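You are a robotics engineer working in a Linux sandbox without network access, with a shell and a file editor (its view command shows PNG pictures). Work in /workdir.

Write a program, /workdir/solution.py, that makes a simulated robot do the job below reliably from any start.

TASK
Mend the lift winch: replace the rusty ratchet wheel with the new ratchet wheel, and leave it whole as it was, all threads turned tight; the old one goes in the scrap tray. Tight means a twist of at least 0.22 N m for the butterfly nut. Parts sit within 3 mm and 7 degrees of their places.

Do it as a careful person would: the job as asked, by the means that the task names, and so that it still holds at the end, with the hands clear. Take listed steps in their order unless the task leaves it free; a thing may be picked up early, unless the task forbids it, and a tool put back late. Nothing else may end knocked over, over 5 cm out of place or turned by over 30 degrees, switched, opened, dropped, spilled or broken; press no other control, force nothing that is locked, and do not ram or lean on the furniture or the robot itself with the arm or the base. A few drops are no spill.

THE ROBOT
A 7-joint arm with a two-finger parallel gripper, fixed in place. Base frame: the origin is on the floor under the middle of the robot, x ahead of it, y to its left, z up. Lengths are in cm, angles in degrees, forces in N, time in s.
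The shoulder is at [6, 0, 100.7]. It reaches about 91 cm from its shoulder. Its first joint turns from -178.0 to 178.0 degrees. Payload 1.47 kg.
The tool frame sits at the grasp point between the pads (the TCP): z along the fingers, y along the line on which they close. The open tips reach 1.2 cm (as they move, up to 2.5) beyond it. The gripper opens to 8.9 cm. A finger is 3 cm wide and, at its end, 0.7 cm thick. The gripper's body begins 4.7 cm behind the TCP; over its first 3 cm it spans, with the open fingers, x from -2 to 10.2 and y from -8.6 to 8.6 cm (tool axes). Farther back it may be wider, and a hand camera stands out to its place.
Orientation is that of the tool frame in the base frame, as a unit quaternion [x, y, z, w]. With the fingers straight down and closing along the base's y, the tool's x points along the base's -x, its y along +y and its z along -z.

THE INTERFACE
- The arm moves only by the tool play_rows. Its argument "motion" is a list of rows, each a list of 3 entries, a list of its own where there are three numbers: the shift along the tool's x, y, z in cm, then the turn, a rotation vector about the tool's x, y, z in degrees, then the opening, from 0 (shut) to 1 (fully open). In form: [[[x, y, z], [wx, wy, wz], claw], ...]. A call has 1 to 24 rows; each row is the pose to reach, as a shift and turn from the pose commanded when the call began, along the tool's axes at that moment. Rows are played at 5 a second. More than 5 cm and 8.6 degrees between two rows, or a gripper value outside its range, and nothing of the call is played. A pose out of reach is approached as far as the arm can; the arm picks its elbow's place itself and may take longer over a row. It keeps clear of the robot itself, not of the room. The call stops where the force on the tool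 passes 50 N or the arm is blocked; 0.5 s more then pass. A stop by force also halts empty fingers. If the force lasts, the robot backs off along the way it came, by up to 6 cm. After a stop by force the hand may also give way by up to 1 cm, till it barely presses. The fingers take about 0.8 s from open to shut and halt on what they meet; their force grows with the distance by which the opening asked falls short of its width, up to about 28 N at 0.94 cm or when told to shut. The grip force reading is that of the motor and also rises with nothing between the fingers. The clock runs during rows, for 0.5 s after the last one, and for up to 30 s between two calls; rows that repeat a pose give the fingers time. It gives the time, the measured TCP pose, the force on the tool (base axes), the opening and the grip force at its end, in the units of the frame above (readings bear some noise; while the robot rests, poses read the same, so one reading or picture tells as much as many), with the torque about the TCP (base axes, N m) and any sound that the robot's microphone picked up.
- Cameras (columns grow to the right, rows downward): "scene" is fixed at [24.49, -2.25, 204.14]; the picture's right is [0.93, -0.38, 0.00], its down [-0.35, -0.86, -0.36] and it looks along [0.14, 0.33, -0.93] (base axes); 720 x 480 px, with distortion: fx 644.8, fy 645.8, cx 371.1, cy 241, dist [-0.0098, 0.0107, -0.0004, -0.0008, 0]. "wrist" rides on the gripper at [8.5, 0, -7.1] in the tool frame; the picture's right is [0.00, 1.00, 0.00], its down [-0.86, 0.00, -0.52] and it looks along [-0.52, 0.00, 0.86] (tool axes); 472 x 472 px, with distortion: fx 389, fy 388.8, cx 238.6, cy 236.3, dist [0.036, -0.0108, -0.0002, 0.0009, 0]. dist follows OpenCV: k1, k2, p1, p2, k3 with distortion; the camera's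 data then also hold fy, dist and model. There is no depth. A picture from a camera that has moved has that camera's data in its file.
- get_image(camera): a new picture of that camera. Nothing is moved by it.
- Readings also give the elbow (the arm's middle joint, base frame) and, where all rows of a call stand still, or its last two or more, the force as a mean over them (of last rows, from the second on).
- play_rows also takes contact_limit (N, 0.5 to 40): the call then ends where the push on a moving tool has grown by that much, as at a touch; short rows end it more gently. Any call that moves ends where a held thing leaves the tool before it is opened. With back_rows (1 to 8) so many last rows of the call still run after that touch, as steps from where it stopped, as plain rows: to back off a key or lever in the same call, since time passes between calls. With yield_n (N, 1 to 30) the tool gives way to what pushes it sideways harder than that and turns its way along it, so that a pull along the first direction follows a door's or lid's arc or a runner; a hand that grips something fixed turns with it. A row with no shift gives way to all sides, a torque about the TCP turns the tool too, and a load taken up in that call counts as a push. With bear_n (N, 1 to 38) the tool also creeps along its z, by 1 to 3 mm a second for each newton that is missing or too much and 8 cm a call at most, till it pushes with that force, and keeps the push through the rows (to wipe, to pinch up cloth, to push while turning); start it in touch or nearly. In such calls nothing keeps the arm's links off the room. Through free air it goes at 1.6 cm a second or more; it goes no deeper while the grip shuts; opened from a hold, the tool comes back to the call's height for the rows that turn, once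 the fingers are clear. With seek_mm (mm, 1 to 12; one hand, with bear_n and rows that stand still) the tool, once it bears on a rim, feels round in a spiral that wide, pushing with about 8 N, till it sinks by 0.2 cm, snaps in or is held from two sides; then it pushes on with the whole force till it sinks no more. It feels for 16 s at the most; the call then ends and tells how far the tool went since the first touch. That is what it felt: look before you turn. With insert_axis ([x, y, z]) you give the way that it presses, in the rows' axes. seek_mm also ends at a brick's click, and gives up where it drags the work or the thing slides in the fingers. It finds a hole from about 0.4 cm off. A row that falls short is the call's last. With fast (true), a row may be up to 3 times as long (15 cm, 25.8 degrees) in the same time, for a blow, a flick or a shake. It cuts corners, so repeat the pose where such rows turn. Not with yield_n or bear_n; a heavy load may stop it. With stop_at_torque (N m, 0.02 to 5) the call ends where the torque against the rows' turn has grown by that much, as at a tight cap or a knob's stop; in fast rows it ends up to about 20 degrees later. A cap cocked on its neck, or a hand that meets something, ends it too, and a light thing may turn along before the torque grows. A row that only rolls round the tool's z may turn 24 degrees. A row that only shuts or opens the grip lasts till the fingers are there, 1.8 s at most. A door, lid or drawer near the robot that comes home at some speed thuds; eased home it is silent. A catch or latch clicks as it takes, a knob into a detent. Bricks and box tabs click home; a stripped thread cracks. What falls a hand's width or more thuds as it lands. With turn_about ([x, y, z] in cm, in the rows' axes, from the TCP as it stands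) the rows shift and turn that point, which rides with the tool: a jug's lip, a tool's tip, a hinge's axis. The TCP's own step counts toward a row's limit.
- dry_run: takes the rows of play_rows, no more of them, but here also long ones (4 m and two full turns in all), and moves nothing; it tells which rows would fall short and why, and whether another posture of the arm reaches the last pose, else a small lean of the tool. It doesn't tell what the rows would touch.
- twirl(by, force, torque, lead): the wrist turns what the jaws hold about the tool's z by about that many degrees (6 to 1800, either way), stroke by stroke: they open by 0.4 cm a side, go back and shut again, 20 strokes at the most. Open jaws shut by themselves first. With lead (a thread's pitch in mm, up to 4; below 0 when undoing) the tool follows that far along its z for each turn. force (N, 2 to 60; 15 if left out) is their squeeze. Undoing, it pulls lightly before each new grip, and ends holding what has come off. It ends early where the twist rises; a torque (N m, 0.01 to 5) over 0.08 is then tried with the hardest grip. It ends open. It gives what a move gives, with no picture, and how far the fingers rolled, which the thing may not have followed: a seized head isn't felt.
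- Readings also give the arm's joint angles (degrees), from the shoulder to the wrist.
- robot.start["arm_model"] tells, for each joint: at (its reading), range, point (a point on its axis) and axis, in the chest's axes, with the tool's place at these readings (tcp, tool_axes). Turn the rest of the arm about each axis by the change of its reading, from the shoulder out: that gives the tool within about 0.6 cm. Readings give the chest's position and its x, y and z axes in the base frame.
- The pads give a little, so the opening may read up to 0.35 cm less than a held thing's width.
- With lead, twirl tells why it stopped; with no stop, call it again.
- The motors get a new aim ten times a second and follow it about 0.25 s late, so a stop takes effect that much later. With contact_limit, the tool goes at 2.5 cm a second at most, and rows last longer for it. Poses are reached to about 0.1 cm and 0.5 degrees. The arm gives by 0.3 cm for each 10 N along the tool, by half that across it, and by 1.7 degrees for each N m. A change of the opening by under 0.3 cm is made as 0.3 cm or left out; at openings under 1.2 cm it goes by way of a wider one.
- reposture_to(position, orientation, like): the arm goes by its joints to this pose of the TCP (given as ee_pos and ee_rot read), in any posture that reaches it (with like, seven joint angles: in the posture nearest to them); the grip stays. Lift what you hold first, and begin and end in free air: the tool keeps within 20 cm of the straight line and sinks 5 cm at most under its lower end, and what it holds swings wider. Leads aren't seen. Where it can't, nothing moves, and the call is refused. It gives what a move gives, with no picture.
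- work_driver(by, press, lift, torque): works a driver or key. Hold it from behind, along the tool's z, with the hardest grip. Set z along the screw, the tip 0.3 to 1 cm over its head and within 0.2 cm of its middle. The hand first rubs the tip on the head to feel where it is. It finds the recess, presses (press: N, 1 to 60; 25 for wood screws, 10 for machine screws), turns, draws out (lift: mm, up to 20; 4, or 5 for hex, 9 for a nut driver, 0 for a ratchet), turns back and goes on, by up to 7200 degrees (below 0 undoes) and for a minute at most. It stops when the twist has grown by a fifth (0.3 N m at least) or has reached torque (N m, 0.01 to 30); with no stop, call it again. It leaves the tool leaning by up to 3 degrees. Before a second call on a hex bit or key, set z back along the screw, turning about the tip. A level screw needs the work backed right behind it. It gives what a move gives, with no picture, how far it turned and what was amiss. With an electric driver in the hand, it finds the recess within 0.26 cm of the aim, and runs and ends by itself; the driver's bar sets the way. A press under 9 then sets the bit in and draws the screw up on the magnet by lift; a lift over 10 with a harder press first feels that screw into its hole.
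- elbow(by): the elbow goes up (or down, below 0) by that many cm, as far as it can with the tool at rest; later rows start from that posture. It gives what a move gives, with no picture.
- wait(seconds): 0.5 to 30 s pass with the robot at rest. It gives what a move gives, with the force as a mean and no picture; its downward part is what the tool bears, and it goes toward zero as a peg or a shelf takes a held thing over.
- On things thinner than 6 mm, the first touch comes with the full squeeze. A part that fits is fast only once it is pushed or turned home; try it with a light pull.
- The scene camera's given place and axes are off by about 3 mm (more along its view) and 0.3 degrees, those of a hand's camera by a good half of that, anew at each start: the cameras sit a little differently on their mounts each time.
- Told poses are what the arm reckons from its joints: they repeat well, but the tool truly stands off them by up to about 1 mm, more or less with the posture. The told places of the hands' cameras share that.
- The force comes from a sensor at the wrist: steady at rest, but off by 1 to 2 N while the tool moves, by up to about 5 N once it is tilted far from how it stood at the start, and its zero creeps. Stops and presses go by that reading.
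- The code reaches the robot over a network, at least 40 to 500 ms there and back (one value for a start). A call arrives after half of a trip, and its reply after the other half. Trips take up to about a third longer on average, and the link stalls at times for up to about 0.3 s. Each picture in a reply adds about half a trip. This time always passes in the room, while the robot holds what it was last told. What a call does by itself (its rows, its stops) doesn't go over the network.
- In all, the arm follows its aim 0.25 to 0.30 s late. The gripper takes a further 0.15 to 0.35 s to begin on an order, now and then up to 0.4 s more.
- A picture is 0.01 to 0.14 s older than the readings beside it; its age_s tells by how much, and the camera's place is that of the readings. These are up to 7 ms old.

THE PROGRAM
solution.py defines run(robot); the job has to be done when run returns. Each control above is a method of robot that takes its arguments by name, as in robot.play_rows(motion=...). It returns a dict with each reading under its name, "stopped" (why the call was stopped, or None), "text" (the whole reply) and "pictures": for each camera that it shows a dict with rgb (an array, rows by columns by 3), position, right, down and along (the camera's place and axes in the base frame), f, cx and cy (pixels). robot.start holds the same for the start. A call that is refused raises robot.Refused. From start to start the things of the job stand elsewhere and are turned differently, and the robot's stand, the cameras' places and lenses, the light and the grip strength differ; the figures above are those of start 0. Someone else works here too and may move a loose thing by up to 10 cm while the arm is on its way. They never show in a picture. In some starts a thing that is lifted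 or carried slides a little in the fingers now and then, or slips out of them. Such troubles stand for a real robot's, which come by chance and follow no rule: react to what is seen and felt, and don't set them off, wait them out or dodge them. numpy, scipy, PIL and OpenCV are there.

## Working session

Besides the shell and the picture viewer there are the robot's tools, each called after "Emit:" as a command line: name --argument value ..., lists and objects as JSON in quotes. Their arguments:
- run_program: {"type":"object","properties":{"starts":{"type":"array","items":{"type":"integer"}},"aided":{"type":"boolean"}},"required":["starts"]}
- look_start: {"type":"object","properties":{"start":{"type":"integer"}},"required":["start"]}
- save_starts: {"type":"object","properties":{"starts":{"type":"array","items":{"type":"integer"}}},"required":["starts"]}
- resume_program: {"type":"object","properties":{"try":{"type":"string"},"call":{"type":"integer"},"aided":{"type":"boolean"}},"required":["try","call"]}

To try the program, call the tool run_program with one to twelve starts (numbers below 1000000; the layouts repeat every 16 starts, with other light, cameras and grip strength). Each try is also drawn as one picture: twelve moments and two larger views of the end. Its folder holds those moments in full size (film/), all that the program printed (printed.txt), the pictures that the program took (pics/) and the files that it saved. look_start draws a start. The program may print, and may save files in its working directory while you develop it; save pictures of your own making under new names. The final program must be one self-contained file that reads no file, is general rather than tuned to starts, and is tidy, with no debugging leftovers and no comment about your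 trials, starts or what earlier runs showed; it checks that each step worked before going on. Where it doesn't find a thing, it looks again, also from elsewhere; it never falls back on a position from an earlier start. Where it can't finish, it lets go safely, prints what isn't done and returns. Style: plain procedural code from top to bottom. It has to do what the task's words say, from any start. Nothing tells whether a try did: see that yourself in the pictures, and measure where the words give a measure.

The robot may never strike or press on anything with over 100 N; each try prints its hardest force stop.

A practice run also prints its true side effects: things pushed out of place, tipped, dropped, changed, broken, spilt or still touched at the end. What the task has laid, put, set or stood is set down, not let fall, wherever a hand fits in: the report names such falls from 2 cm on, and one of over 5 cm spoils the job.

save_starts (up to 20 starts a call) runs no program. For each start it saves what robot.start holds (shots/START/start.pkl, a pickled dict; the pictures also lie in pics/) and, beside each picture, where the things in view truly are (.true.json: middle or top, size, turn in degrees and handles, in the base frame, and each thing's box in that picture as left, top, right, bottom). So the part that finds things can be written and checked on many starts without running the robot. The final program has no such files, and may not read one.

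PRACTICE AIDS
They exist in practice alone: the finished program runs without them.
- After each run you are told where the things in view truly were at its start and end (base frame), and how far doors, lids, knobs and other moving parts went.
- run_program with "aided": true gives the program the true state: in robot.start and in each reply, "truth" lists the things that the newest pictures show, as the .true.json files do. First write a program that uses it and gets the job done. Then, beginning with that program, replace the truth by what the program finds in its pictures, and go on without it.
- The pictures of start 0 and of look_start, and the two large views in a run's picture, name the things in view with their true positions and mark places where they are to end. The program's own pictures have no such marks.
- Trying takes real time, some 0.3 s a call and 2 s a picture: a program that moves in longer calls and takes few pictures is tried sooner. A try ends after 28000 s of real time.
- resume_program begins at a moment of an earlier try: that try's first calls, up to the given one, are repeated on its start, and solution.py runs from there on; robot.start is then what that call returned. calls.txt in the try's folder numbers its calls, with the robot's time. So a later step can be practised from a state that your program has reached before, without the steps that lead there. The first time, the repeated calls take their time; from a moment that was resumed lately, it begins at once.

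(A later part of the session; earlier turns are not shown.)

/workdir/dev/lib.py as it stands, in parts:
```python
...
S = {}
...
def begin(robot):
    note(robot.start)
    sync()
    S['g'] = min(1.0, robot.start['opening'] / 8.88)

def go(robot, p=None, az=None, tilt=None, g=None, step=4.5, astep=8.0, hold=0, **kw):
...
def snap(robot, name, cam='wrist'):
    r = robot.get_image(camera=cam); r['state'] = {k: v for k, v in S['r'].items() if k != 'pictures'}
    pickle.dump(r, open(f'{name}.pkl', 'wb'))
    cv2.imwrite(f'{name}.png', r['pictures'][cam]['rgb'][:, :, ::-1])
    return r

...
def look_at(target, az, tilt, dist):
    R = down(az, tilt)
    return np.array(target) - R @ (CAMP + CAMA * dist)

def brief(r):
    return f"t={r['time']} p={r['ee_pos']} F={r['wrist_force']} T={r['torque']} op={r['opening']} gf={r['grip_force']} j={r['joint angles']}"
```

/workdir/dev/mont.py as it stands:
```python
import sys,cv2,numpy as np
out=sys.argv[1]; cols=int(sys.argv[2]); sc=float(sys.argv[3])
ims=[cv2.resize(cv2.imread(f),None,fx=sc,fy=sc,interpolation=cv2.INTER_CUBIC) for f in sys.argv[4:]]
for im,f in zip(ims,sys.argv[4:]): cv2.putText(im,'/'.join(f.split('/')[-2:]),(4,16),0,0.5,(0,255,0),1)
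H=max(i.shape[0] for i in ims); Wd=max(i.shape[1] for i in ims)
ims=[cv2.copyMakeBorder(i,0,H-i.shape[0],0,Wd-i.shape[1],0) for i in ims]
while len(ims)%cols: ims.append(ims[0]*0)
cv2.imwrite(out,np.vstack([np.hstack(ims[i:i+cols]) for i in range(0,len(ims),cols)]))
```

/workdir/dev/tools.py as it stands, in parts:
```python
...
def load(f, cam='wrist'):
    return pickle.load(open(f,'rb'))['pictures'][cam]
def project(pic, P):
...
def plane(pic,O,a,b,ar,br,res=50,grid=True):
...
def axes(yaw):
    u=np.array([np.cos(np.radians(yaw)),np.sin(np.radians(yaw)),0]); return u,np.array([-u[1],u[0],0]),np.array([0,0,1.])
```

View /workdir/dev/v.png

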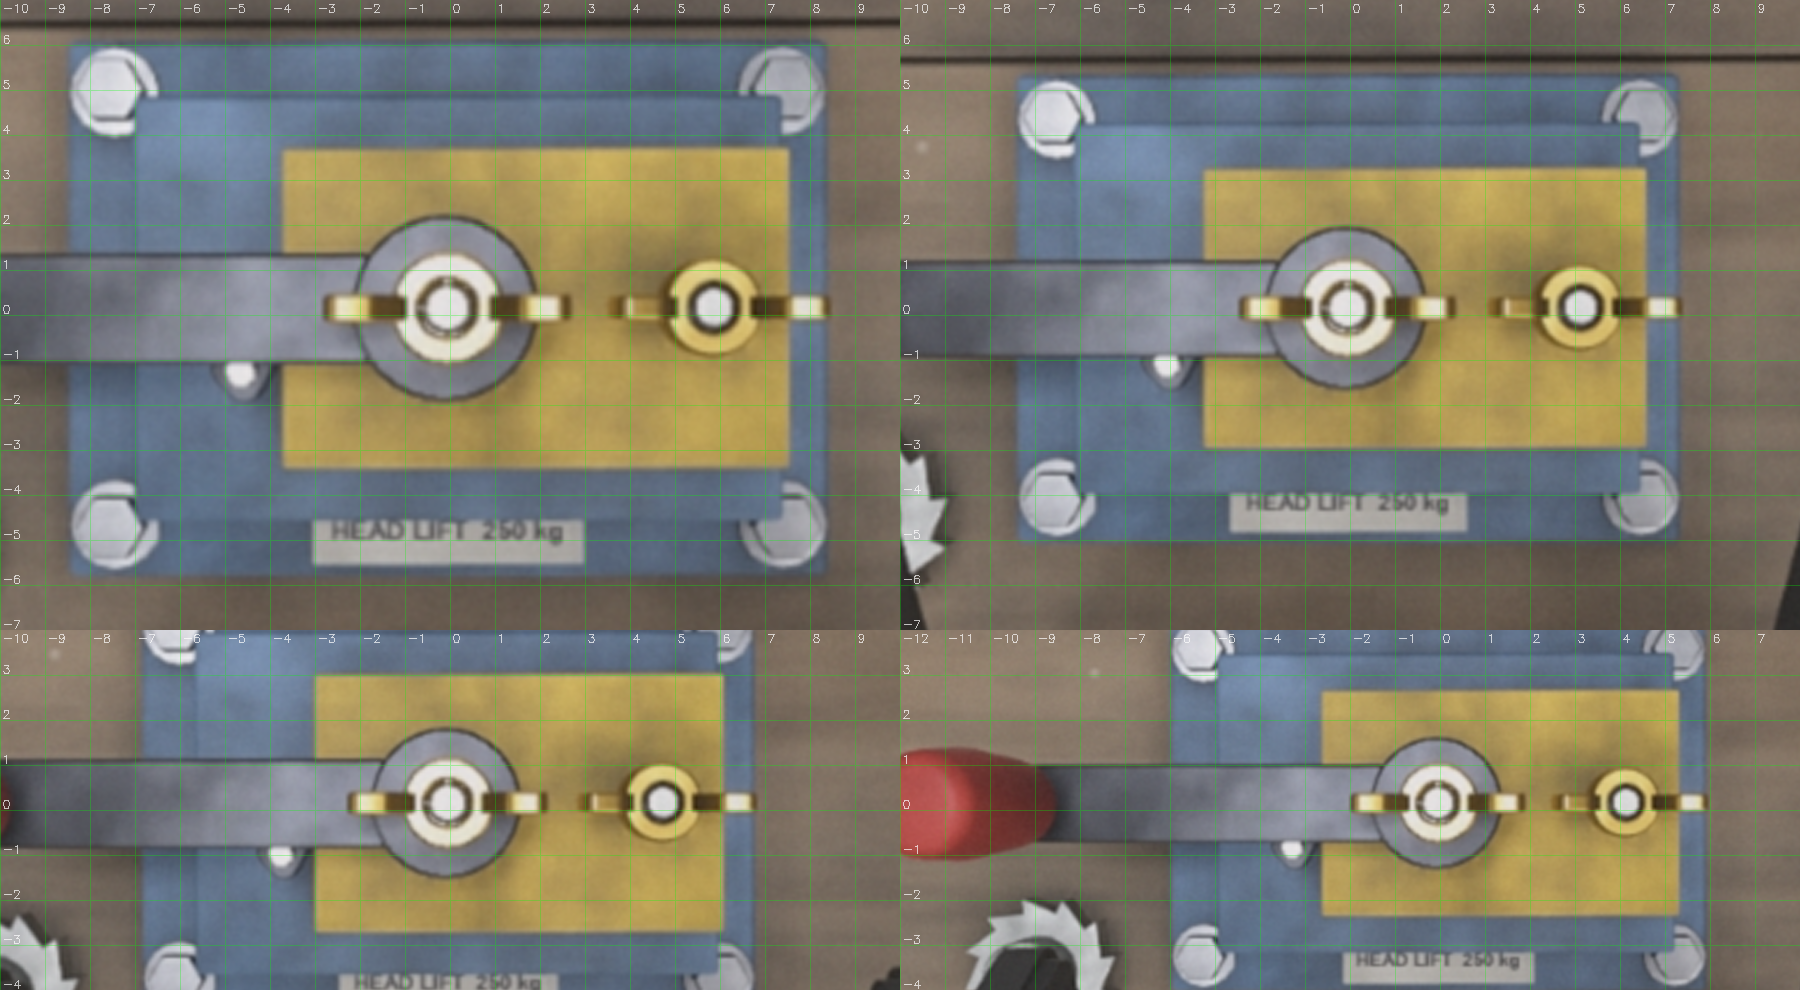

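View /workdir/dev/v2.png

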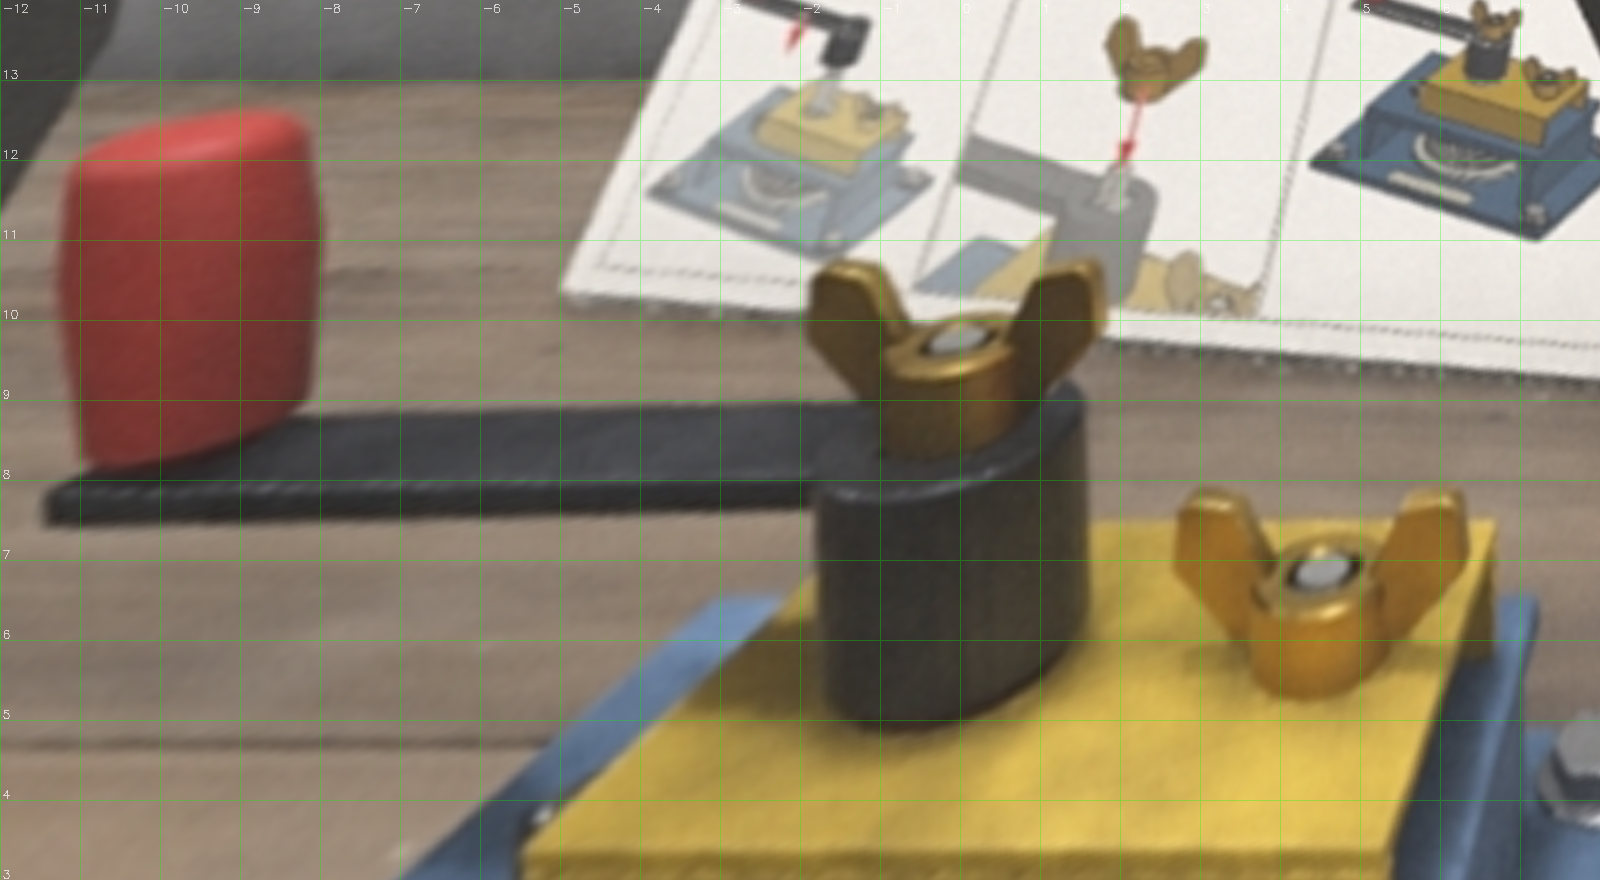

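```bash
cd /workdir; cat >> dev/lib.py <<'EOF'

def truth(r, name):
    return [t for t in r.get('truth', []) if t['name'] == name]

def tstr(r, name):
    return [(t.get('centre'), t['yaw'], t.get('tilt'), t.get('foot_top_z')) for t in truth(r, name)]

def grip(robot, width):
    return go(robot, g=width / 8.88)
TIP = 2.5
EOF
cat > dev/e2.py <<'EOF'
def run(robot):
    begin(robot)
    W = np.array([37.47, 40.30, 74.0]); yaw = -45
    u = np.array([np.cos(np.radians(yaw)), np.sin(np.radians(yaw)), 0]); v = np.array([-u[1], u[0], 0]); z = Z
    go(robot, W + 24*z, yaw + 180)
    go(robot, W + 20*z, yaw, g=0.2)
    snap(robot, 'a')
    h = 8.8 + 1.15 + TIP
    go(robot, W + (h + 2)*z)
    for k in range(14):
        r = go(robot, W + h*z, step=1, contact_limit=6); print('down', brief(r))
        r = grip(robot, 0); print('grip', brief(r))
        if k == 0:
            snap(robot, 'b')
            for a in (3, 6, 10, 15, 30, 60):
                r = go(robot, az=yaw + a, hold=2); print(a, brief(r), tstr(r, 'butterfly nut'))
        h += 0.06
        r = go(robot, W + h*z, az=yaw + 180, hold=2); print('turned', brief(r), tstr(r, 'butterfly nut'))
        r = go(robot, W + (h + 0.15)*z, hold=3); print('pull', brief(r), tstr(r, 'butterfly nut'))
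        r = go(robot, W + h*z)
        grip(robot, 1.8)
        go(robot, W + (h + 2)*z)
        r = snap(robot, f'c{k}'); print(k, tstr(r, 'butterfly nut'))
        go(robot, az=yaw, astep=23)
EOF
cat dev/lib.py dev/e2.py > solution.py
```

```text
(no output)
```

Emit:
run_program --starts '[0]' --aided true

```text
start 0: the program ran to its end; ended at 243 s after 150 calls; force stops 0; side effects: none; picture: runs/005_start0/film.png
truly, at the start (base frame, cm): new ratchet wheel middle [24.9, 45.4, 75.1], turned 178.0 degrees; ratchet guard middle [38.6, 39.2, 78.9], turned -45.0 degrees; winch crank middle [34.2, 43.6, 83.4], turned -45.0 degrees; butterfly nut middle [40.7, 37.0, 80.9], turned -45.0 degrees; butterfly nut middle [37.5, 40.3, 83.9], turned -45.0 degrees; rusty ratchet wheel middle [37.5, 40.3, 79.1], turned -45.0 degrees; scrap top [55.9, 24.7, 74.4], turned -45.0 degrees
truly, at the end (base frame, cm): new ratchet wheel middle [24.9, 45.4, 75.1], turned 178.0 degrees; ratchet guard middle [38.6, 39.2, 78.9], turned -45.0 degrees; winch crank middle [34.2, 43.6, 83.4], turned -45.0 degrees; butterfly nut middle [40.7, 37.0, 80.9], turned -45.0 degrees; butterfly nut middle [37.5, 40.3, 84.6], turned -45.0 degrees; scrap top [55.9, 24.7, 74.4], turned -45.0 degrees; scrap tray middle [55.9, 24.7, 75.4], turned -45.0 degrees; leaflet middle [56.3, 62.0, 87.3], turned -55.0 degrees
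9 p=[37.5, 40.3, 87.1] F=[0.2, 0.0, 0.1] T=[-0.01, 0.02, 0.01] op=1.81 gf=0.0 j=[52.0, 14.3, -0.1, 115.5, 0.2, 50.3, 96.6]
grip t=197.3 p=[37.5, 40.3, 87.15] F=[0.0, 0.2, 1.3] T=[-0.02, 0.0, -0.03] op=0.41 gf=25.8 j=[52.0, 14.3, -0.1, 115.5, 0.3, 50.3, 96.7]
turned t=203.6 p=[37.45, 40.31, 87.2] F=[0.3, 0.1, 0.1] T=[-0.04, 0.01, 0.01] op=0.41 gf=25.9 j=[31.1, 15.1, 22.3, 115.7, -7.7, 50.4, -77.3] [([40.7, 37.0, 80.9], -45.0, 0, [79.9, 82.0]), ([37.5, 40.3, 84.6], -45.0, 0, [83.6, 85.7])]
pull t=205.1 p=[37.45, 40.31, 87.2] F=[0.5, 0.6, -2.8] T=[-0.02, -0.01, 0.01] op=0.41 gf=26.2 j=[31.0, 15.1, 22.3, 115.7, -7.7, 50.4, -77.3] [([40.7, 37.0, 80.9], -45.0, 0, [79.9, 82.0]), ([37.5, 40.3, 84.6], -45.0, 0, [83.6, 85.7])]
11 [([40.7, 37.0, 80.9], -45.0, 0, [79.9, 82.0]), ([37.5, 40.3, 84.6], -45.0, 0, [83.6, 85.7])]
down t=212.1 p=[37.46, 40.3, 87.17] F=[0.2, 0.5, 0.0] T=[-0.08, 0.02, 0.01] op=1.81 gf=0.0 j=[50.2, 14.2, 1.9, 115.6, -0.5, 50.2, 97.4]
grip t=213.3 p=[37.46, 40.3, 87.22] F=[0.2, 0.2, 0.7] T=[-0.04, 0.02, 0.0] op=0.41 gf=25.8 j=[50.2, 14.1, 1.9, 115.7, -0.5, 50.2, 97.4]
turned t=219.6 p=[37.44, 40.28, 87.22] F=[0.0, 0.3, -0.2] T=[-0.05, -0.01, 0.0] op=0.41 gf=26.2 j=[29.3, 15.4, 24.2, 115.6, -8.3, 50.7, -77.0] [([40.7, 37.0, 80.9], -45.0, 0, [79.9, 82.0]), ([37.5, 40.3, 84.6], 135.0, 0, [83.6, 85.7])]
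pull t=221.1 p=[37.46, 40.3, 87.32] F=[0.3, 0.1, -0.3] T=[-0.01, 0.02, 0.0] op=0.41 gf=25.9 j=[29.3, 15.3, 24.2, 115.5, -8.2, 50.8, -77.1] [([40.7, 37.0, 80.9], -45.0, 0, [79.9, 82.0]), ([37.5, 40.3, 84.7], 135.0, 0, [83.7, 85.8])]
12 [([40.7, 37.0, 80.9], -45.0, 0, [79.9, 82.0]), ([37.5, 40.3, 84.6], 135.0, 0, [83.6, 85.7])]
down t=228.3 p=[37.44, 40.28, 87.19] F=[0.2, 0.1, -0.1] T=[-0.02, 0.01, 0.01] op=1.81 gf=0.0 j=[45.3, 14.3, 7.1, 115.5, -2.1, 50.5, 98.3]
grip t=229.8 p=[37.44, 40.29, 87.2] F=[0.5, 0.6, -0.1] T=[-0.03, -0.02, 0.01] op=0.41 gf=25.6 j=[45.3, 14.3, 7.1, 115.6, -2.1, 50.4, 98.3]
turned t=236.1 p=[37.45, 40.29, 87.3] F=[0.3, 0.2, -0.4] T=[-0.04, 0.02, 0.01] op=0.41 gf=26.1 j=[27.6, 15.5, 26.0, 115.5, -8.8, 50.8, -76.6] [([40.7, 37.0, 80.9], -45.0, 0, [79.9, 82.0]), ([37.4, 40.3, 84.7], -45.0, 0, [83.7, 85.7])]
pull t=237.5 p=[37.45, 40.31, 87.39] F=[0.2, 0.1, -0.3] T=[-0.03, 0.0, 0.01] op=0.41 gf=26.0 j=[27.5, 15.4, 26.0, 115.5, -8.8, 50.9, -76.6] [([40.7, 37.0, 80.9], -45.0, 0, [79.9, 82.0]), ([37.5, 40.3, 84.8], -45.0, 0, [83.8, 85.8])]
13 [([40.7, 37.0, 80.9], -45.0, 0, [79.9, 82.0]), ([37.5, 40.3, 84.6], -45.0, 0, [83.6, 85.7])]
```

```bash
cd /workdir; R=runs/005_start0; sed -e 's/j=\[[^]]*\]//; s/(\[40.7, 37.0, 80.9\], -45.0, 0, \[79.9, 82.0\]), //' $R/printed.txt | cut -c1-190; python3 dev/mont.py dev/v.png 3 1.2 $R/{a,b,c13}.png
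```

```text
down t=10.5 p=[37.5, 40.27, 86.44] F=[-0.1, -0.2, 0.1] T=[0.02, -0.02, 0.0] op=1.7 gf=0.1 
grip t=11.9 p=[37.5, 40.26, 86.46] F=[0.0, 0.1, 0.4] T=[0.0, -0.01, 0.01] op=0.41 gf=26.4 
3 t=13.4 p=[37.5, 40.26, 86.46] F=[-0.1, -0.3, 0.0] T=[0.05, 0.04, -0.29] op=0.41 gf=26.1  [([37.5, 40.3, 83.9], -43.0, 0, [82.8, 84.9])]
6 t=14.7 p=[37.51, 40.26, 86.47] F=[-0.2, 0.3, -0.2] T=[0.02, 0.01, -0.29] op=0.44 gf=25.7  [([37.5, 40.3, 83.9], -40.0, 0, [82.8, 84.9])]
10 t=15.9 p=[37.51, 40.27, 86.47] F=[-0.2, 0.2, 0.5] T=[-0.08, -0.02, -0.24] op=0.41 gf=26.0  [([37.5, 40.3, 83.9], -36.0, 0, [82.8, 84.9])]
15 t=17.2 p=[37.51, 40.27, 86.47] F=[-0.4, 0.7, -0.3] T=[-0.06, -0.05, -0.2] op=0.41 gf=26.1  [([37.5, 40.3, 83.9], -31.0, 0, [82.8, 84.9])]
30 t=18.6 p=[37.51, 40.28, 86.48] F=[0.5, 0.3, 0.0] T=[-0.02, 0.04, 0.0] op=0.41 gf=26.2  [([37.5, 40.3, 83.9], -15.0, 0, [82.8, 84.9])]
60 t=20.5 p=[37.51, 40.3, 86.49] F=[0.1, 0.4, 0.1] T=[0.0, 0.04, 0.01] op=0.41 gf=26.1  [([37.5, 40.3, 83.9], 15.0, 0, [82.9, 84.9])]
turned t=24.5 p=[37.44, 40.33, 86.52] F=[0.1, 0.2, 0.3] T=[-0.01, -0.02, 0.02] op=0.41 gf=25.8  [([37.5, 40.3, 83.9], 135.0, 0, [82.9, 85.0])]
pull t=26.0 p=[37.44, 40.33, 86.52] F=[0.5, 0.7, -2.9] T=[-0.02, -0.01, 0.0] op=0.41 gf=25.8  [([37.5, 40.3, 83.9], 135.0, 0, [82.9, 85.0])]
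0 [([37.5, 40.3, 83.9], 135.0, 0, [82.9, 85.0])]
down t=32.8 p=[37.47, 40.24, 86.45] F=[0.1, 0.1, -0.2] T=[-0.01, 0.01, 0.01] op=1.81 gf=0.0 
grip t=34.3 p=[37.49, 40.27, 86.48] F=[0.8, 1.0, 0.4] T=[-0.01, -0.04, 0.02] op=0.41 gf=25.9 
turned t=40.6 p=[37.44, 40.34, 86.56] F=[-2.6, 0.7, 0.1] T=[0.04, 0.03, 0.02] op=0.41 gf=26.1  [([37.5, 40.3, 84.0], -45.0, 0, [83.0, 85.0])]
pull t=42.0 p=[37.44, 40.34, 86.56] F=[-2.0, 1.8, -1.7] T=[0.01, 0.06, 0.01] op=0.41 gf=25.9  [([37.5, 40.3, 84.0], -45.0, 0, [83.0, 85.0])]
1 [([37.5, 40.3, 84.0], -45.0, 0, [83.0, 85.0])]
down t=49.1 p=[37.52, 40.27, 86.52] F=[0.0, 0.4, -0.2] T=[-0.07, -0.01, 0.01] op=1.81 gf=0.1 
grip t=50.6 p=[37.51, 40.27, 86.57] F=[0.1, -0.1, 1.2] T=[0.02, -0.01, 0.03] op=0.41 gf=26.1 
turned t=56.9 p=[37.44, 40.34, 86.66] F=[0.1, 0.0, 0.3] T=[-0.02, -0.01, 0.02] op=0.41 gf=26.5  [([37.5, 40.3, 84.1], 135.0, 0, [83.0, 85.1])]
pull t=58.3 p=[37.44, 40.34, 86.66] F=[-2.3, 1.3, -2.2] T=[0.01, 0.02, 0.01] op=0.41 gf=25.9  [([37.5, 40.3, 84.1], 135.0, 0, [83.0, 85.1])]
2 [([37.5, 40.3, 84.1], 135.0, 0, [83.0, 85.1])]
down t=65.7 p=[37.5, 40.25, 86.61] F=[0.1, 0.0, -0.2] T=[-0.01, 0.01, 0.01] op=1.81 gf=0.0 
grip t=67.0 p=[37.52, 40.26, 86.63] F=[0.6, 0.5, -0.1] T=[0.02, -0.04, 0.02] op=0.41 gf=26.5 
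turned t=73.4 p=[37.46, 40.35, 86.71] F=[-2.2, 1.1, 0.2] T=[0.03, 0.06, 0.02] op=0.41 gf=25.4  [([37.5, 40.3, 84.1], -45.0, 0, [83.1, 85.2])]
pull t=74.9 p=[37.46, 40.35, 86.71] F=[-1.8, 1.9, -1.3] T=[0.06, 0.03, 0.01] op=0.41 gf=26.0  [([37.5, 40.3, 84.1], -45.0, 0, [83.1, 85.2])]
3 [([37.5, 40.3, 84.1], -45.0, 0, [83.1, 85.2])]
down t=82.0 p=[37.49, 40.23, 86.7] F=[0.1, 0.0, 0.2] T=[0.02, 0.0, 0.0] op=1.81 gf=0.0 
grip t=83.4 p=[37.53, 40.27, 86.71] F=[1.6, 1.5, 0.1] T=[0.07, -0.06, 0.0] op=0.41 gf=25.9 
turned t=89.7 p=[37.44, 40.33, 86.77] F=[-2.0, 0.8, 0.5] T=[0.04, 0.11, 0.01] op=0.41 gf=26.0  [([37.5, 40.3, 84.2], 135.0, 0, [83.1, 85.2])]
pull t=91.1 p=[37.44, 40.33, 86.77] F=[-1.6, 2.0, -1.3] T=[0.02, 0.05, 0.0] op=0.41 gf=25.3  [([37.5, 40.3, 84.2], 135.0, 0, [83.1, 85.2])]
4 [([37.5, 40.3, 84.2], 135.0, 0, [83.1, 85.2])]
down t=98.3 p=[37.51, 40.28, 86.7] F=[0.1, -0.1, 0.3] T=[0.03, 0.01, 0.01] op=1.81 gf=0.0 
grip t=99.8 p=[37.5, 40.28, 86.78] F=[-0.6, -0.6, 1.6] T=[0.0, 0.0, 0.03] op=0.41 gf=26.0 
turned t=106.1 p=[37.44, 40.32, 86.85] F=[0.0, -0.1, 0.3] T=[0.01, 0.02, 0.01] op=0.41 gf=25.9  [([37.5, 40.3, 84.2], -45.0, 0, [83.2, 85.3])]
pull t=107.5 p=[37.44, 40.32, 86.85] F=[0.4, 0.5, -2.7] T=[0.0, 0.0, 0.01] op=0.41 gf=25.8  [([37.5, 40.3, 84.2], -45.0, 0, [83.2, 85.3])]
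5 [([37.5, 40.3, 84.2], -45.0, 0, [83.2, 85.3])]
down t=114.9 p=[37.47, 40.27, 86.79] F=[0.1, 0.1, 0.0] T=[-0.02, 0.0, 0.01] op=1.81 gf=0.0 
grip t=116.1 p=[37.5, 40.29, 86.82] F=[0.7, 0.9, 0.5] T=[-0.05, -0.08, 0.03] op=0.41 gf=26.0 
turned t=122.5 p=[37.47, 40.3, 86.88] F=[-0.1, 0.4, 0.3] T=[-0.07, -0.02, 0.03] op=0.41 gf=25.8  [([37.5, 40.3, 84.3], 135.0, 0, [83.3, 85.3])]
pull t=123.9 p=[37.47, 40.3, 86.88] F=[0.4, 0.7, -2.7] T=[-0.02, -0.01, 0.02] op=0.41 gf=26.5  [([37.5, 40.3, 84.3], 135.0, 0, [83.3, 85.3])]
6 [([37.5, 40.3, 84.3], 135.0, 0, [83.3, 85.3])]
down t=130.9 p=[37.45, 40.23, 86.85] F=[-0.1, -0.1, 0.3] T=[0.01, -0.02, 0.01] op=1.81 gf=0.0 
grip t=132.4 p=[37.49, 40.27, 86.88] F=[0.9, 1.6, 0.1] T=[-0.03, -0.09, 0.02] op=0.41 gf=26.2 
turned t=138.7 p=[37.43, 40.32, 86.93] F=[-0.2, -0.2, 0.1] T=[0.04, -0.01, -0.01] op=0.41 gf=25.9  [([37.5, 40.3, 84.4], -45.0, 0, [83.3, 85.4])]
pull t=140.2 p=[37.43, 40.32, 86.93] F=[0.3, 0.3, -2.8] T=[0.03, -0.01, -0.01] op=0.41 gf=26.4  [([37.5, 40.3, 84.4], -45.0, 0, [83.3, 85.4])]
7 [([37.5, 40.3, 84.4], -45.0, 0, [83.3, 85.4])]
down t=147.2 p=[37.48, 40.31, 86.89] F=[0.1, 0.6, -0.1] T=[-0.09, -0.01, 0.01] op=1.81 gf=0.1 
grip t=148.7 p=[37.47, 40.3, 86.97] F=[-0.4, 0.0, 2.3] T=[-0.04, 0.0, -0.01] op=0.41 gf=26.1 
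turned t=155.0 p=[37.49, 40.29, 87.04] F=[-0.2, 0.0, 3.1] T=[-0.05, -0.01, -0.02] op=0.41 gf=25.8  [([37.5, 40.3, 84.4], 135.0, 0, [83.4, 85.5])]
pull t=156.4 p=[37.49, 40.29, 87.04] F=[0.4, 1.0, -2.4] T=[-0.04, -0.05, 0.05] op=0.41 gf=26.1  [([37.5, 40.3, 84.4], 135.0, 0, [83.4, 85.5])]
8 [([37.5, 40.3, 84.4], 135.0, 0, [83.4, 85.5])]
down t=163.3 p=[37.5, 40.25, 86.95] F=[0.4, 0.1, 0.2] T=[-0.02, 0.03, 0.01] op=1.81 gf=0.0 
grip t=164.8 p=[37.51, 40.27, 87.01] F=[0.8, 0.8, 1.8] T=[0.0, -0.02, 0.01] op=0.41 gf=26.1 
turned t=171.1 p=[37.44, 40.34, 87.1] F=[0.0, 0.2, 0.0] T=[-0.04, -0.02, 0.03] op=0.41 gf=25.6  [([37.5, 40.3, 84.5], -45.0, 0, [83.5, 85.5])]
pull t=172.5 p=[37.44, 40.34, 87.1] F=[0.4, 0.9, -3.0] T=[-0.05, -0.03, 0.02] op=0.41 gf=25.9  [([37.5, 40.3, 84.5], -45.0, 0, [83.5, 85.5])]
9 [([37.5, 40.3, 84.5], -45.0, 0, [83.5, 85.5])]
down t=179.6 p=[37.42, 40.21, 87.01] F=[0.1, 0.1, 0.0] T=[-0.03, 0.01, 0.01] op=1.81 gf=0.0 
grip t=181.0 p=[37.47, 40.31, 87.13] F=[-0.8, -0.3, 2.6] T=[-0.06, -0.02, 0.02] op=0.41 gf=26.3 
turned t=187.3 p=[37.49, 40.27, 87.18] F=[0.3, -0.4, 2.9] T=[-0.05, 0.04, -0.03] op=0.41 gf=26.5  [([37.5, 40.3, 84.6], 135.0, 0, [83.5, 85.6])]
pull t=188.8 p=[37.49, 40.27, 87.18] F=[0.5, 0.2, 0.2] T=[-0.02, 0.02, 0.04] op=0.41 gf=26.2  [([37.5, 40.3, 84.6], 135.0, 0, [83.5, 85.6])]
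10 [([37.5, 40.3, 84.6], 135.0, 0, [83.5, 85.6])]
down t=195.9 p=[37.5, 40.3, 87.1] F=[0.2, 0.0, 0.1] T=[-0.01, 0.02, 0.01] op=1.81 gf=0.0 
grip t=197.3 p=[37.5, 40.3, 87.15] F=[0.0, 0.2, 1.3] T=[-0.02, 0.0, -0.03] op=0.41 gf=25.8 
turned t=203.6 p=[37.45, 40.31, 87.2] F=[0.3, 0.1, 0.1] T=[-0.04, 0.01, 0.01] op=0.41 gf=25.9  [([37.5, 40.3, 84.6], -45.0, 0, [83.6, 85.7])]
pull t=205.1 p=[37.45, 40.31, 87.2] F=[0.5, 0.6, -2.8] T=[-0.02, -0.01, 0.01] op=0.41 gf=26.2  [([37.5, 40.3, 84.6], -45.0, 0, [83.6, 85.7])]
11 [([37.5, 40.3, 84.6], -45.0, 0, [83.6, 85.7])]
down t=212.1 p=[37.46, 40.3, 87.17] F=[0.2, 0.5, 0.0] T=[-0.08, 0.02, 0.01] op=1.81 gf=0.0 
grip t=213.3 p=[37.46, 40.3, 87.22] F=[0.2, 0.2, 0.7] T=[-0.04, 0.02, 0.0] op=0.41 gf=25.8 
turned t=219.6 p=[37.44, 40.28, 87.22] F=[0.0, 0.3, -0.2] T=[-0.05, -0.01, 0.0] op=0.41 gf=26.2  [([37.5, 40.3, 84.6], 135.0, 0, [83.6, 85.7])]
pull t=221.1 p=[37.46, 40.3, 87.32] F=[0.3, 0.1, -0.3] T=[-0.01, 0.02, 0.0] op=0.41 gf=25.9  [([37.5, 40.3, 84.7], 135.0, 0, [83.7, 85.8])]
12 [([37.5, 40.3, 84.6], 135.0, 0, [83.6, 85.7])]
down t=228.3 p=[37.44, 40.28, 87.19] F=[0.2, 0.1, -0.1] T=[-0.02, 0.01, 0.01] op=1.81 gf=0.0 
grip t=229.8 p=[37.44, 40.29, 87.2] F=[0.5, 0.6, -0.1] T=[-0.03, -0.02, 0.01] op=0.41 gf=25.6 
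turned t=236.1 p=[37.45, 40.29, 87.3] F=[0.3, 0.2, -0.4] T=[-0.04, 0.02, 0.01] op=0.41 gf=26.1  [([37.4, 40.3, 84.7], -45.0, 0, [83.7, 85.7])]
pull t=237.5 p=[37.45, 40.31, 87.39] F=[0.2, 0.1, -0.3] T=[-0.03, 0.0, 0.01] op=0.41 gf=26.0  [([37.5, 40.3, 84.8], -45.0, 0, [83.8, 85.8])]
13 [([37.5, 40.3, 84.6], -45.0, 0, [83.6, 85.7])]
```

View /workdir/dev/v.png

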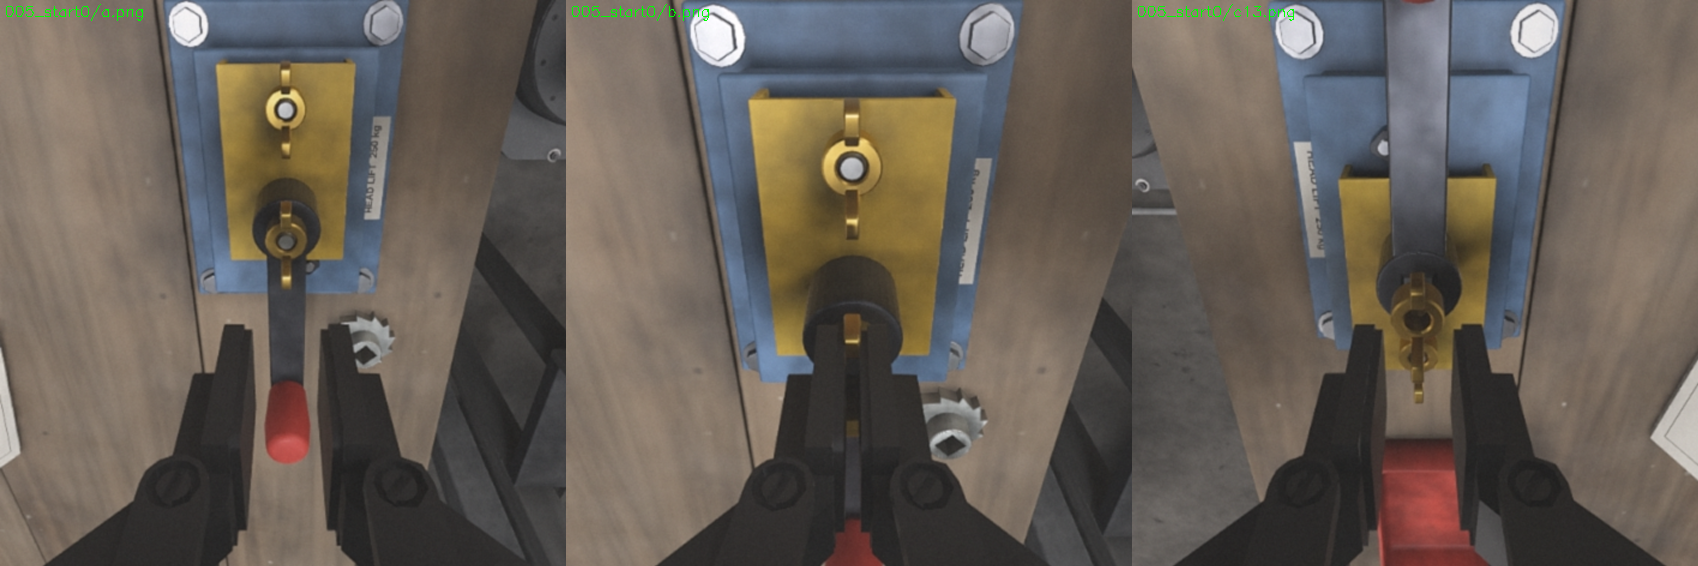

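```bash
cd /workdir/dev; python3 - <<'EOF'
from tools import *
import json
ims=[]
for i in range(16):
    d=pickle.load(open(f'../shots/{i}/start.pkl','rb'))
    T=json.load(open(f'../shots/{i}/pics/000_scene.true.json'))['things']
    n=[t for t in T if t['name']=='butterfly nut' and t['centre'][2]>83][0]
    W=np.array(n['centre'][:2]+[74.]); u,v,z=axes(n['yaw'])
    im=plane(d['pictures']['scene'],W,u,v,(-40,40),(-22,36),6,grid=False)
    def px(a,b): return (int((a+40)*6),int((36-b)*6))
    for a in range(-40,41,10): cv2.line(im,px(a,-22),px(a,36),(0,160,0),1)
    for b in range(-20,36,10): cv2.line(im,px(-40,b),px(40,b),(0,160,0),1)
    s=np.array([6,0,74.])-W
    cv2.circle(im,px(s@u,s@v),68*6,(255,255,0),1)
    w=np.array([t for t in T if t['name']=='new ratchet wheel'][0]['centre'])-W
    print(i,'shoulder',round(s@u,1),round(s@v,1),'wheel',round(w@u,1),round(w@v,1), 'reach', round(np.linalg.norm(s),1), round(np.linalg.norm((s-w)[:2]),1))
    cv2.putText(im,str(i),(5,20),0,0.7,(0,255,255),2)
    ims.append(im)
cv2.imwrite('v.png',np.vstack([np.hstack(ims[k:k+4]) for k in range(0,16,4)]))
EOF
```

```text
0 shoulder 6.2 -50.8 wheel -12.5 -5.3 reach 51.2 49.2
1 shoulder -3.7 -55.8 wheel -21.4 0.8 reach 55.9 59.3
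2 shoulder 1.2 -45.7 wheel -18.7 3.5 reach 45.8 53.1
3 shoulder 6.2 -50.8 wheel -17.4 -3.1 reach 51.2 53.2
4 shoulder -3.8 -50.8 wheel -13.5 9.7 reach 50.9 61.2
5 shoulder -3.7 -45.7 wheel -18.7 -3.5 reach 45.9 44.9
6 shoulder -2.2 -45.7 wheel -32.4 9.3 reach 45.8 62.8
7 shoulder 1.2 -60.7 wheel -2.4 10.7 reach 60.8 71.6
8 shoulder -3.7 -60.7 wheel -11.2 -4.2 reach 60.9 57.1
9 shoulder 6.2 -55.7 wheel 7.8 8.3 reach 56.1 64.1
10 shoulder -8.0 -54.0 wheel -14.5 2.6 reach 54.6 57.0
11 shoulder -3.8 -50.8 wheel -17.4 9.1 reach 50.9 61.3
12 shoulder 6.2 -65.8 wheel -20.2 -5.8 reach 66.1 65.5
13 shoulder 1.2 -60.7 wheel -3.9 -10.0 reach 60.8 51.0
14 shoulder 1.2 -55.8 wheel -19.9 -6.6 reach 55.8 53.5
15 shoulder 2.0 -59.0 wheel -15.3 -6.4 reach 59.0 55.4
```

View /workdir/dev/v.png

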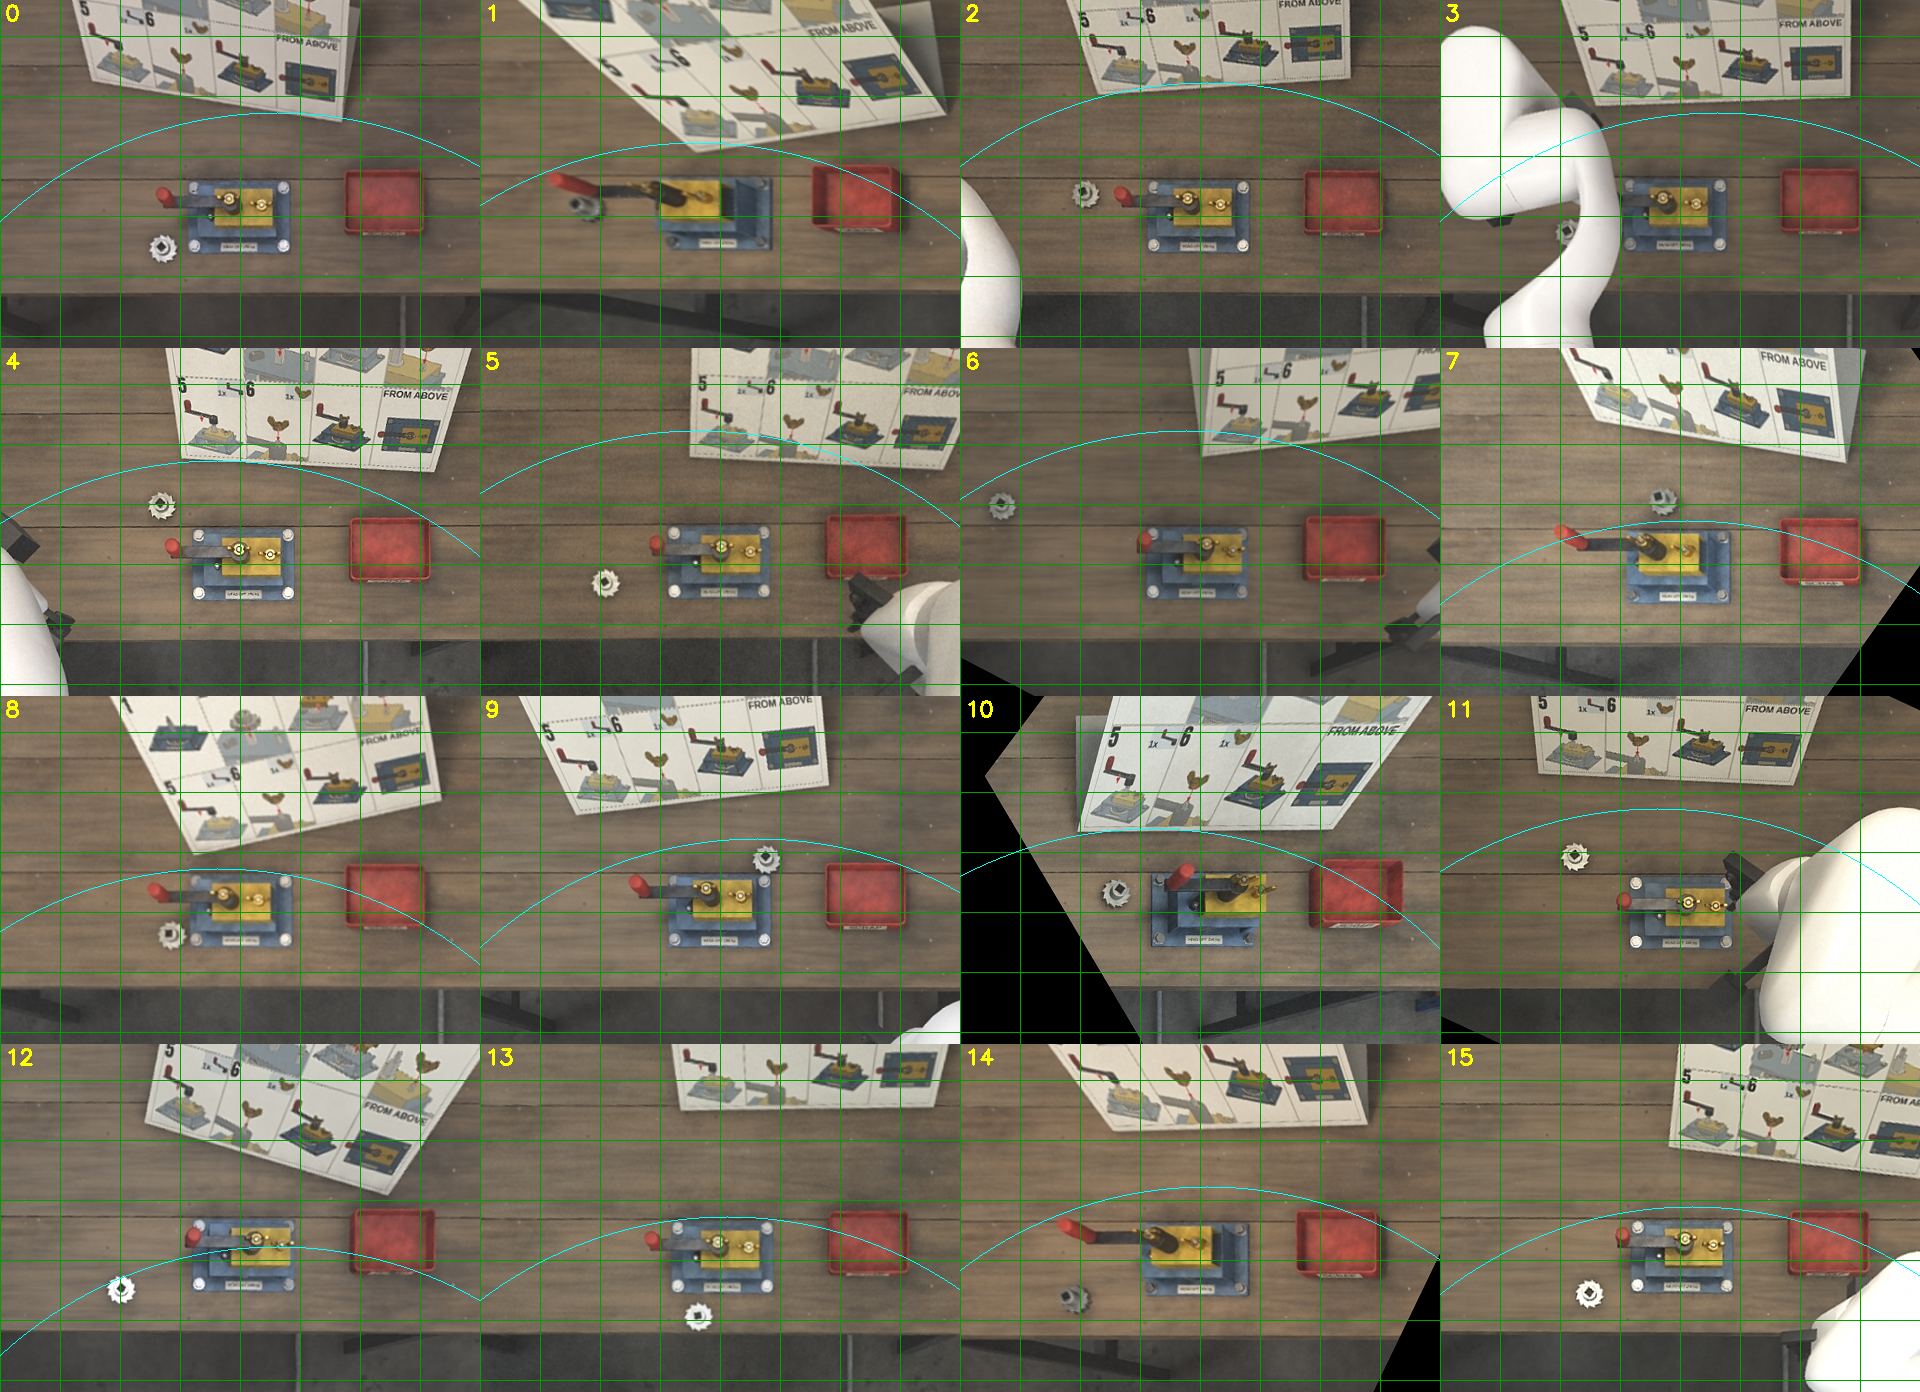

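```bash
cd /workdir; cat >> dev/lib.py <<'EOF'

def lift_test(robot, d=1.0, lim=4):
    r = go(robot, S['p'] + d * Z, step=0.15, contact_limit=lim)
    return r

def unscrew(robot, C, yaw, name):
    h = 1.15 + TIP
    go(robot, C + (h + 2) * Z, yaw, g=0.2)
    for k in range(20):
        go(robot, C + h * Z, step=1)
        r = grip(robot, 0)
        if k == 0:
            r = go(robot, az=yaw + 30, astep=4); print('break', brief(r))
        h += 0.0625
        go(robot, C + h * Z)
        r = go(robot, az=yaw + 180, astep=23.9)
        if k >= 9:
            r = lift_test(robot); print(k, brief(r), tstr(r, 'butterfly nut'))
            if not r['stopped']:
                return
        go(robot, C + h * Z, g=0.2)
        go(robot, C + (h + 1.5) * Z)
        go(robot, az=yaw, astep=23.9)

def setdown(robot, P, hgt, az=None, tilt=None, width=2, top=18):
    p = S['p'].copy(); p[2] = 74 + top
    go(robot, p, step=2)
    go(robot, [P[0], P[1], 74 + top], az, tilt)
    r = go(robot, [P[0], P[1], 74 + hgt + 0.7], hold=2); print('above', brief(r))
    r = go(robot, [P[0], P[1], 74 + hgt - 1], step=0.15, contact_limit=3); print('set', brief(r))
    grip(robot, width)
    go(robot, S['p'] + 6 * Z, step=2)

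def survey(robot, T, yaw, name, views=((0, 0, 19), (90, 0, 19), (180, 0, 19), (90, 31, 20), (0, -25, 21))):
    for k, (az, tilt, d) in enumerate(views):
        go(robot, [T[0], T[1], 74 + 22], yaw + az, 0, g=1, astep=8)
        go(robot, look_at(T, yaw + az, tilt, d), tilt=tilt); r = snap(robot, f'{name}{k}')
    go(robot, [T[0], T[1], 74 + 22], tilt=0)
    print(name, [(t['name'], t.get('centre'), t['yaw'], t.get('tilt'), t.get('foot_top_z')) for t in r['truth']])
EOF
cat > dev/e3.py <<'EOF'
def run(robot):
    begin(robot)
    W = np.array([37.47, 40.30, 74.0]); yaw = -45
    u = np.array([np.cos(np.radians(yaw)), np.sin(np.radians(yaw)), 0]); v = np.array([-u[1], u[0], 0]); z = Z
    go(robot, W + 24*z, yaw + 180)
    go(robot, W + 20*z, yaw, g=0.2)
    snap(robot, 'a')
    unscrew(robot, W + 8.8*z, yaw, 'n1')
    go(robot, S['p'] + 3*z); snap(robot, 'nut_held')
    setdown(robot, W + 13*u - 8*v, 1.15 + TIP, yaw)
    survey(robot, W + 13*u - 8*v + z, yaw, 'nut', ((0, 0, 16), (90, 0, 16)))
    survey(robot, W + 9*z, yaw, 'nonut', ((0, 0, 17), (90, 31, 17)))
    go(robot, W + 16*z, yaw, g=0.5)
    go(robot, W + (6.8 + TIP)*z, step=1)
    r = grip(robot, 0); r = go(robot, hold=3); print('crank', brief(r)); snap(robot, 'crank_grip')
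    for k in range(5):
        r = go(robot, S['p'] + z, step=0.25, hold=3); print(brief(r), tstr(r, 'winch crank'))
    snap(robot, 'crank_held')
    setdown(robot, W - 18*u + 6*v, 0.7 + TIP, width=4.5)
    survey(robot, W - 21*u + 6*v + 2*z, yaw, 'crank', ((0, 0, 19), (90, 0, 21), (90, 31, 22)))
    survey(robot, W + 7*z + 2*u, yaw, 'nocrank')
    unscrew(robot, W + 4.6*u + 5.9*z, yaw, 'n2')
    setdown(robot, W + 13*u + 0*v, 1.15 + TIP, yaw)
    survey(robot, W + 7*z + 2*u, yaw, 'nonut2', ((0, 0, 17), (90, 31, 17)))
    go(robot, W + 1.6*u + 16*z, yaw, g=0.8)
    go(robot, W + 1.6*u + (4.4 + 2.2)*z, step=1)
    r = grip(robot, 0); r = go(robot, hold=3); print('guard', brief(r)); snap(robot, 'guard_grip')
    for k in range(7):
        r = go(robot, S['p'] + z, step=0.25, hold=3); print(brief(r), tstr(r, 'ratchet guard'))
    snap(robot, 'guard_held')
    setdown(robot, W - 24*u - 5*v, 0.4 + 2.2, width=7.2)
    survey(robot, W - 24*u - 5*v + 2*z, yaw, 'guard', ((0, 0, 19), (90, 31, 20)))
    survey(robot, W + 6*z + 1*u, yaw, 'noguard')
    go(robot, W + 16*z, yaw, g=0.45)
    go(robot, W + (5.0 + TIP)*z, step=1)
    r = grip(robot, 0); r = go(robot, hold=3); print('rusty', brief(r)); snap(robot, 'rusty_grip')
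    for k in range(7):
        r = go(robot, S['p'] + z, step=0.25, hold=3); print(brief(r), tstr(r, 'rusty ratchet wheel'))
    snap(robot, 'rusty_held')
    setdown(robot, W + 24*u + 2*v, 1.4 + TIP, width=4)
    survey(robot, W + 24*u + 2*v + 2*z, yaw, 'tray', ((0, 0, 22),))
    survey(robot, W + 6*z + 1*u, yaw, 'bare')
    survey(robot, np.array([24.9, 45.4, 75.1]), yaw, 'new', ((0, 0, 17), (90, 0, 17), (180, 0, 17), (90, 31, 17)))
EOF
cat dev/lib.py dev/e3.py > solution.py
```

```text
(no output)
```

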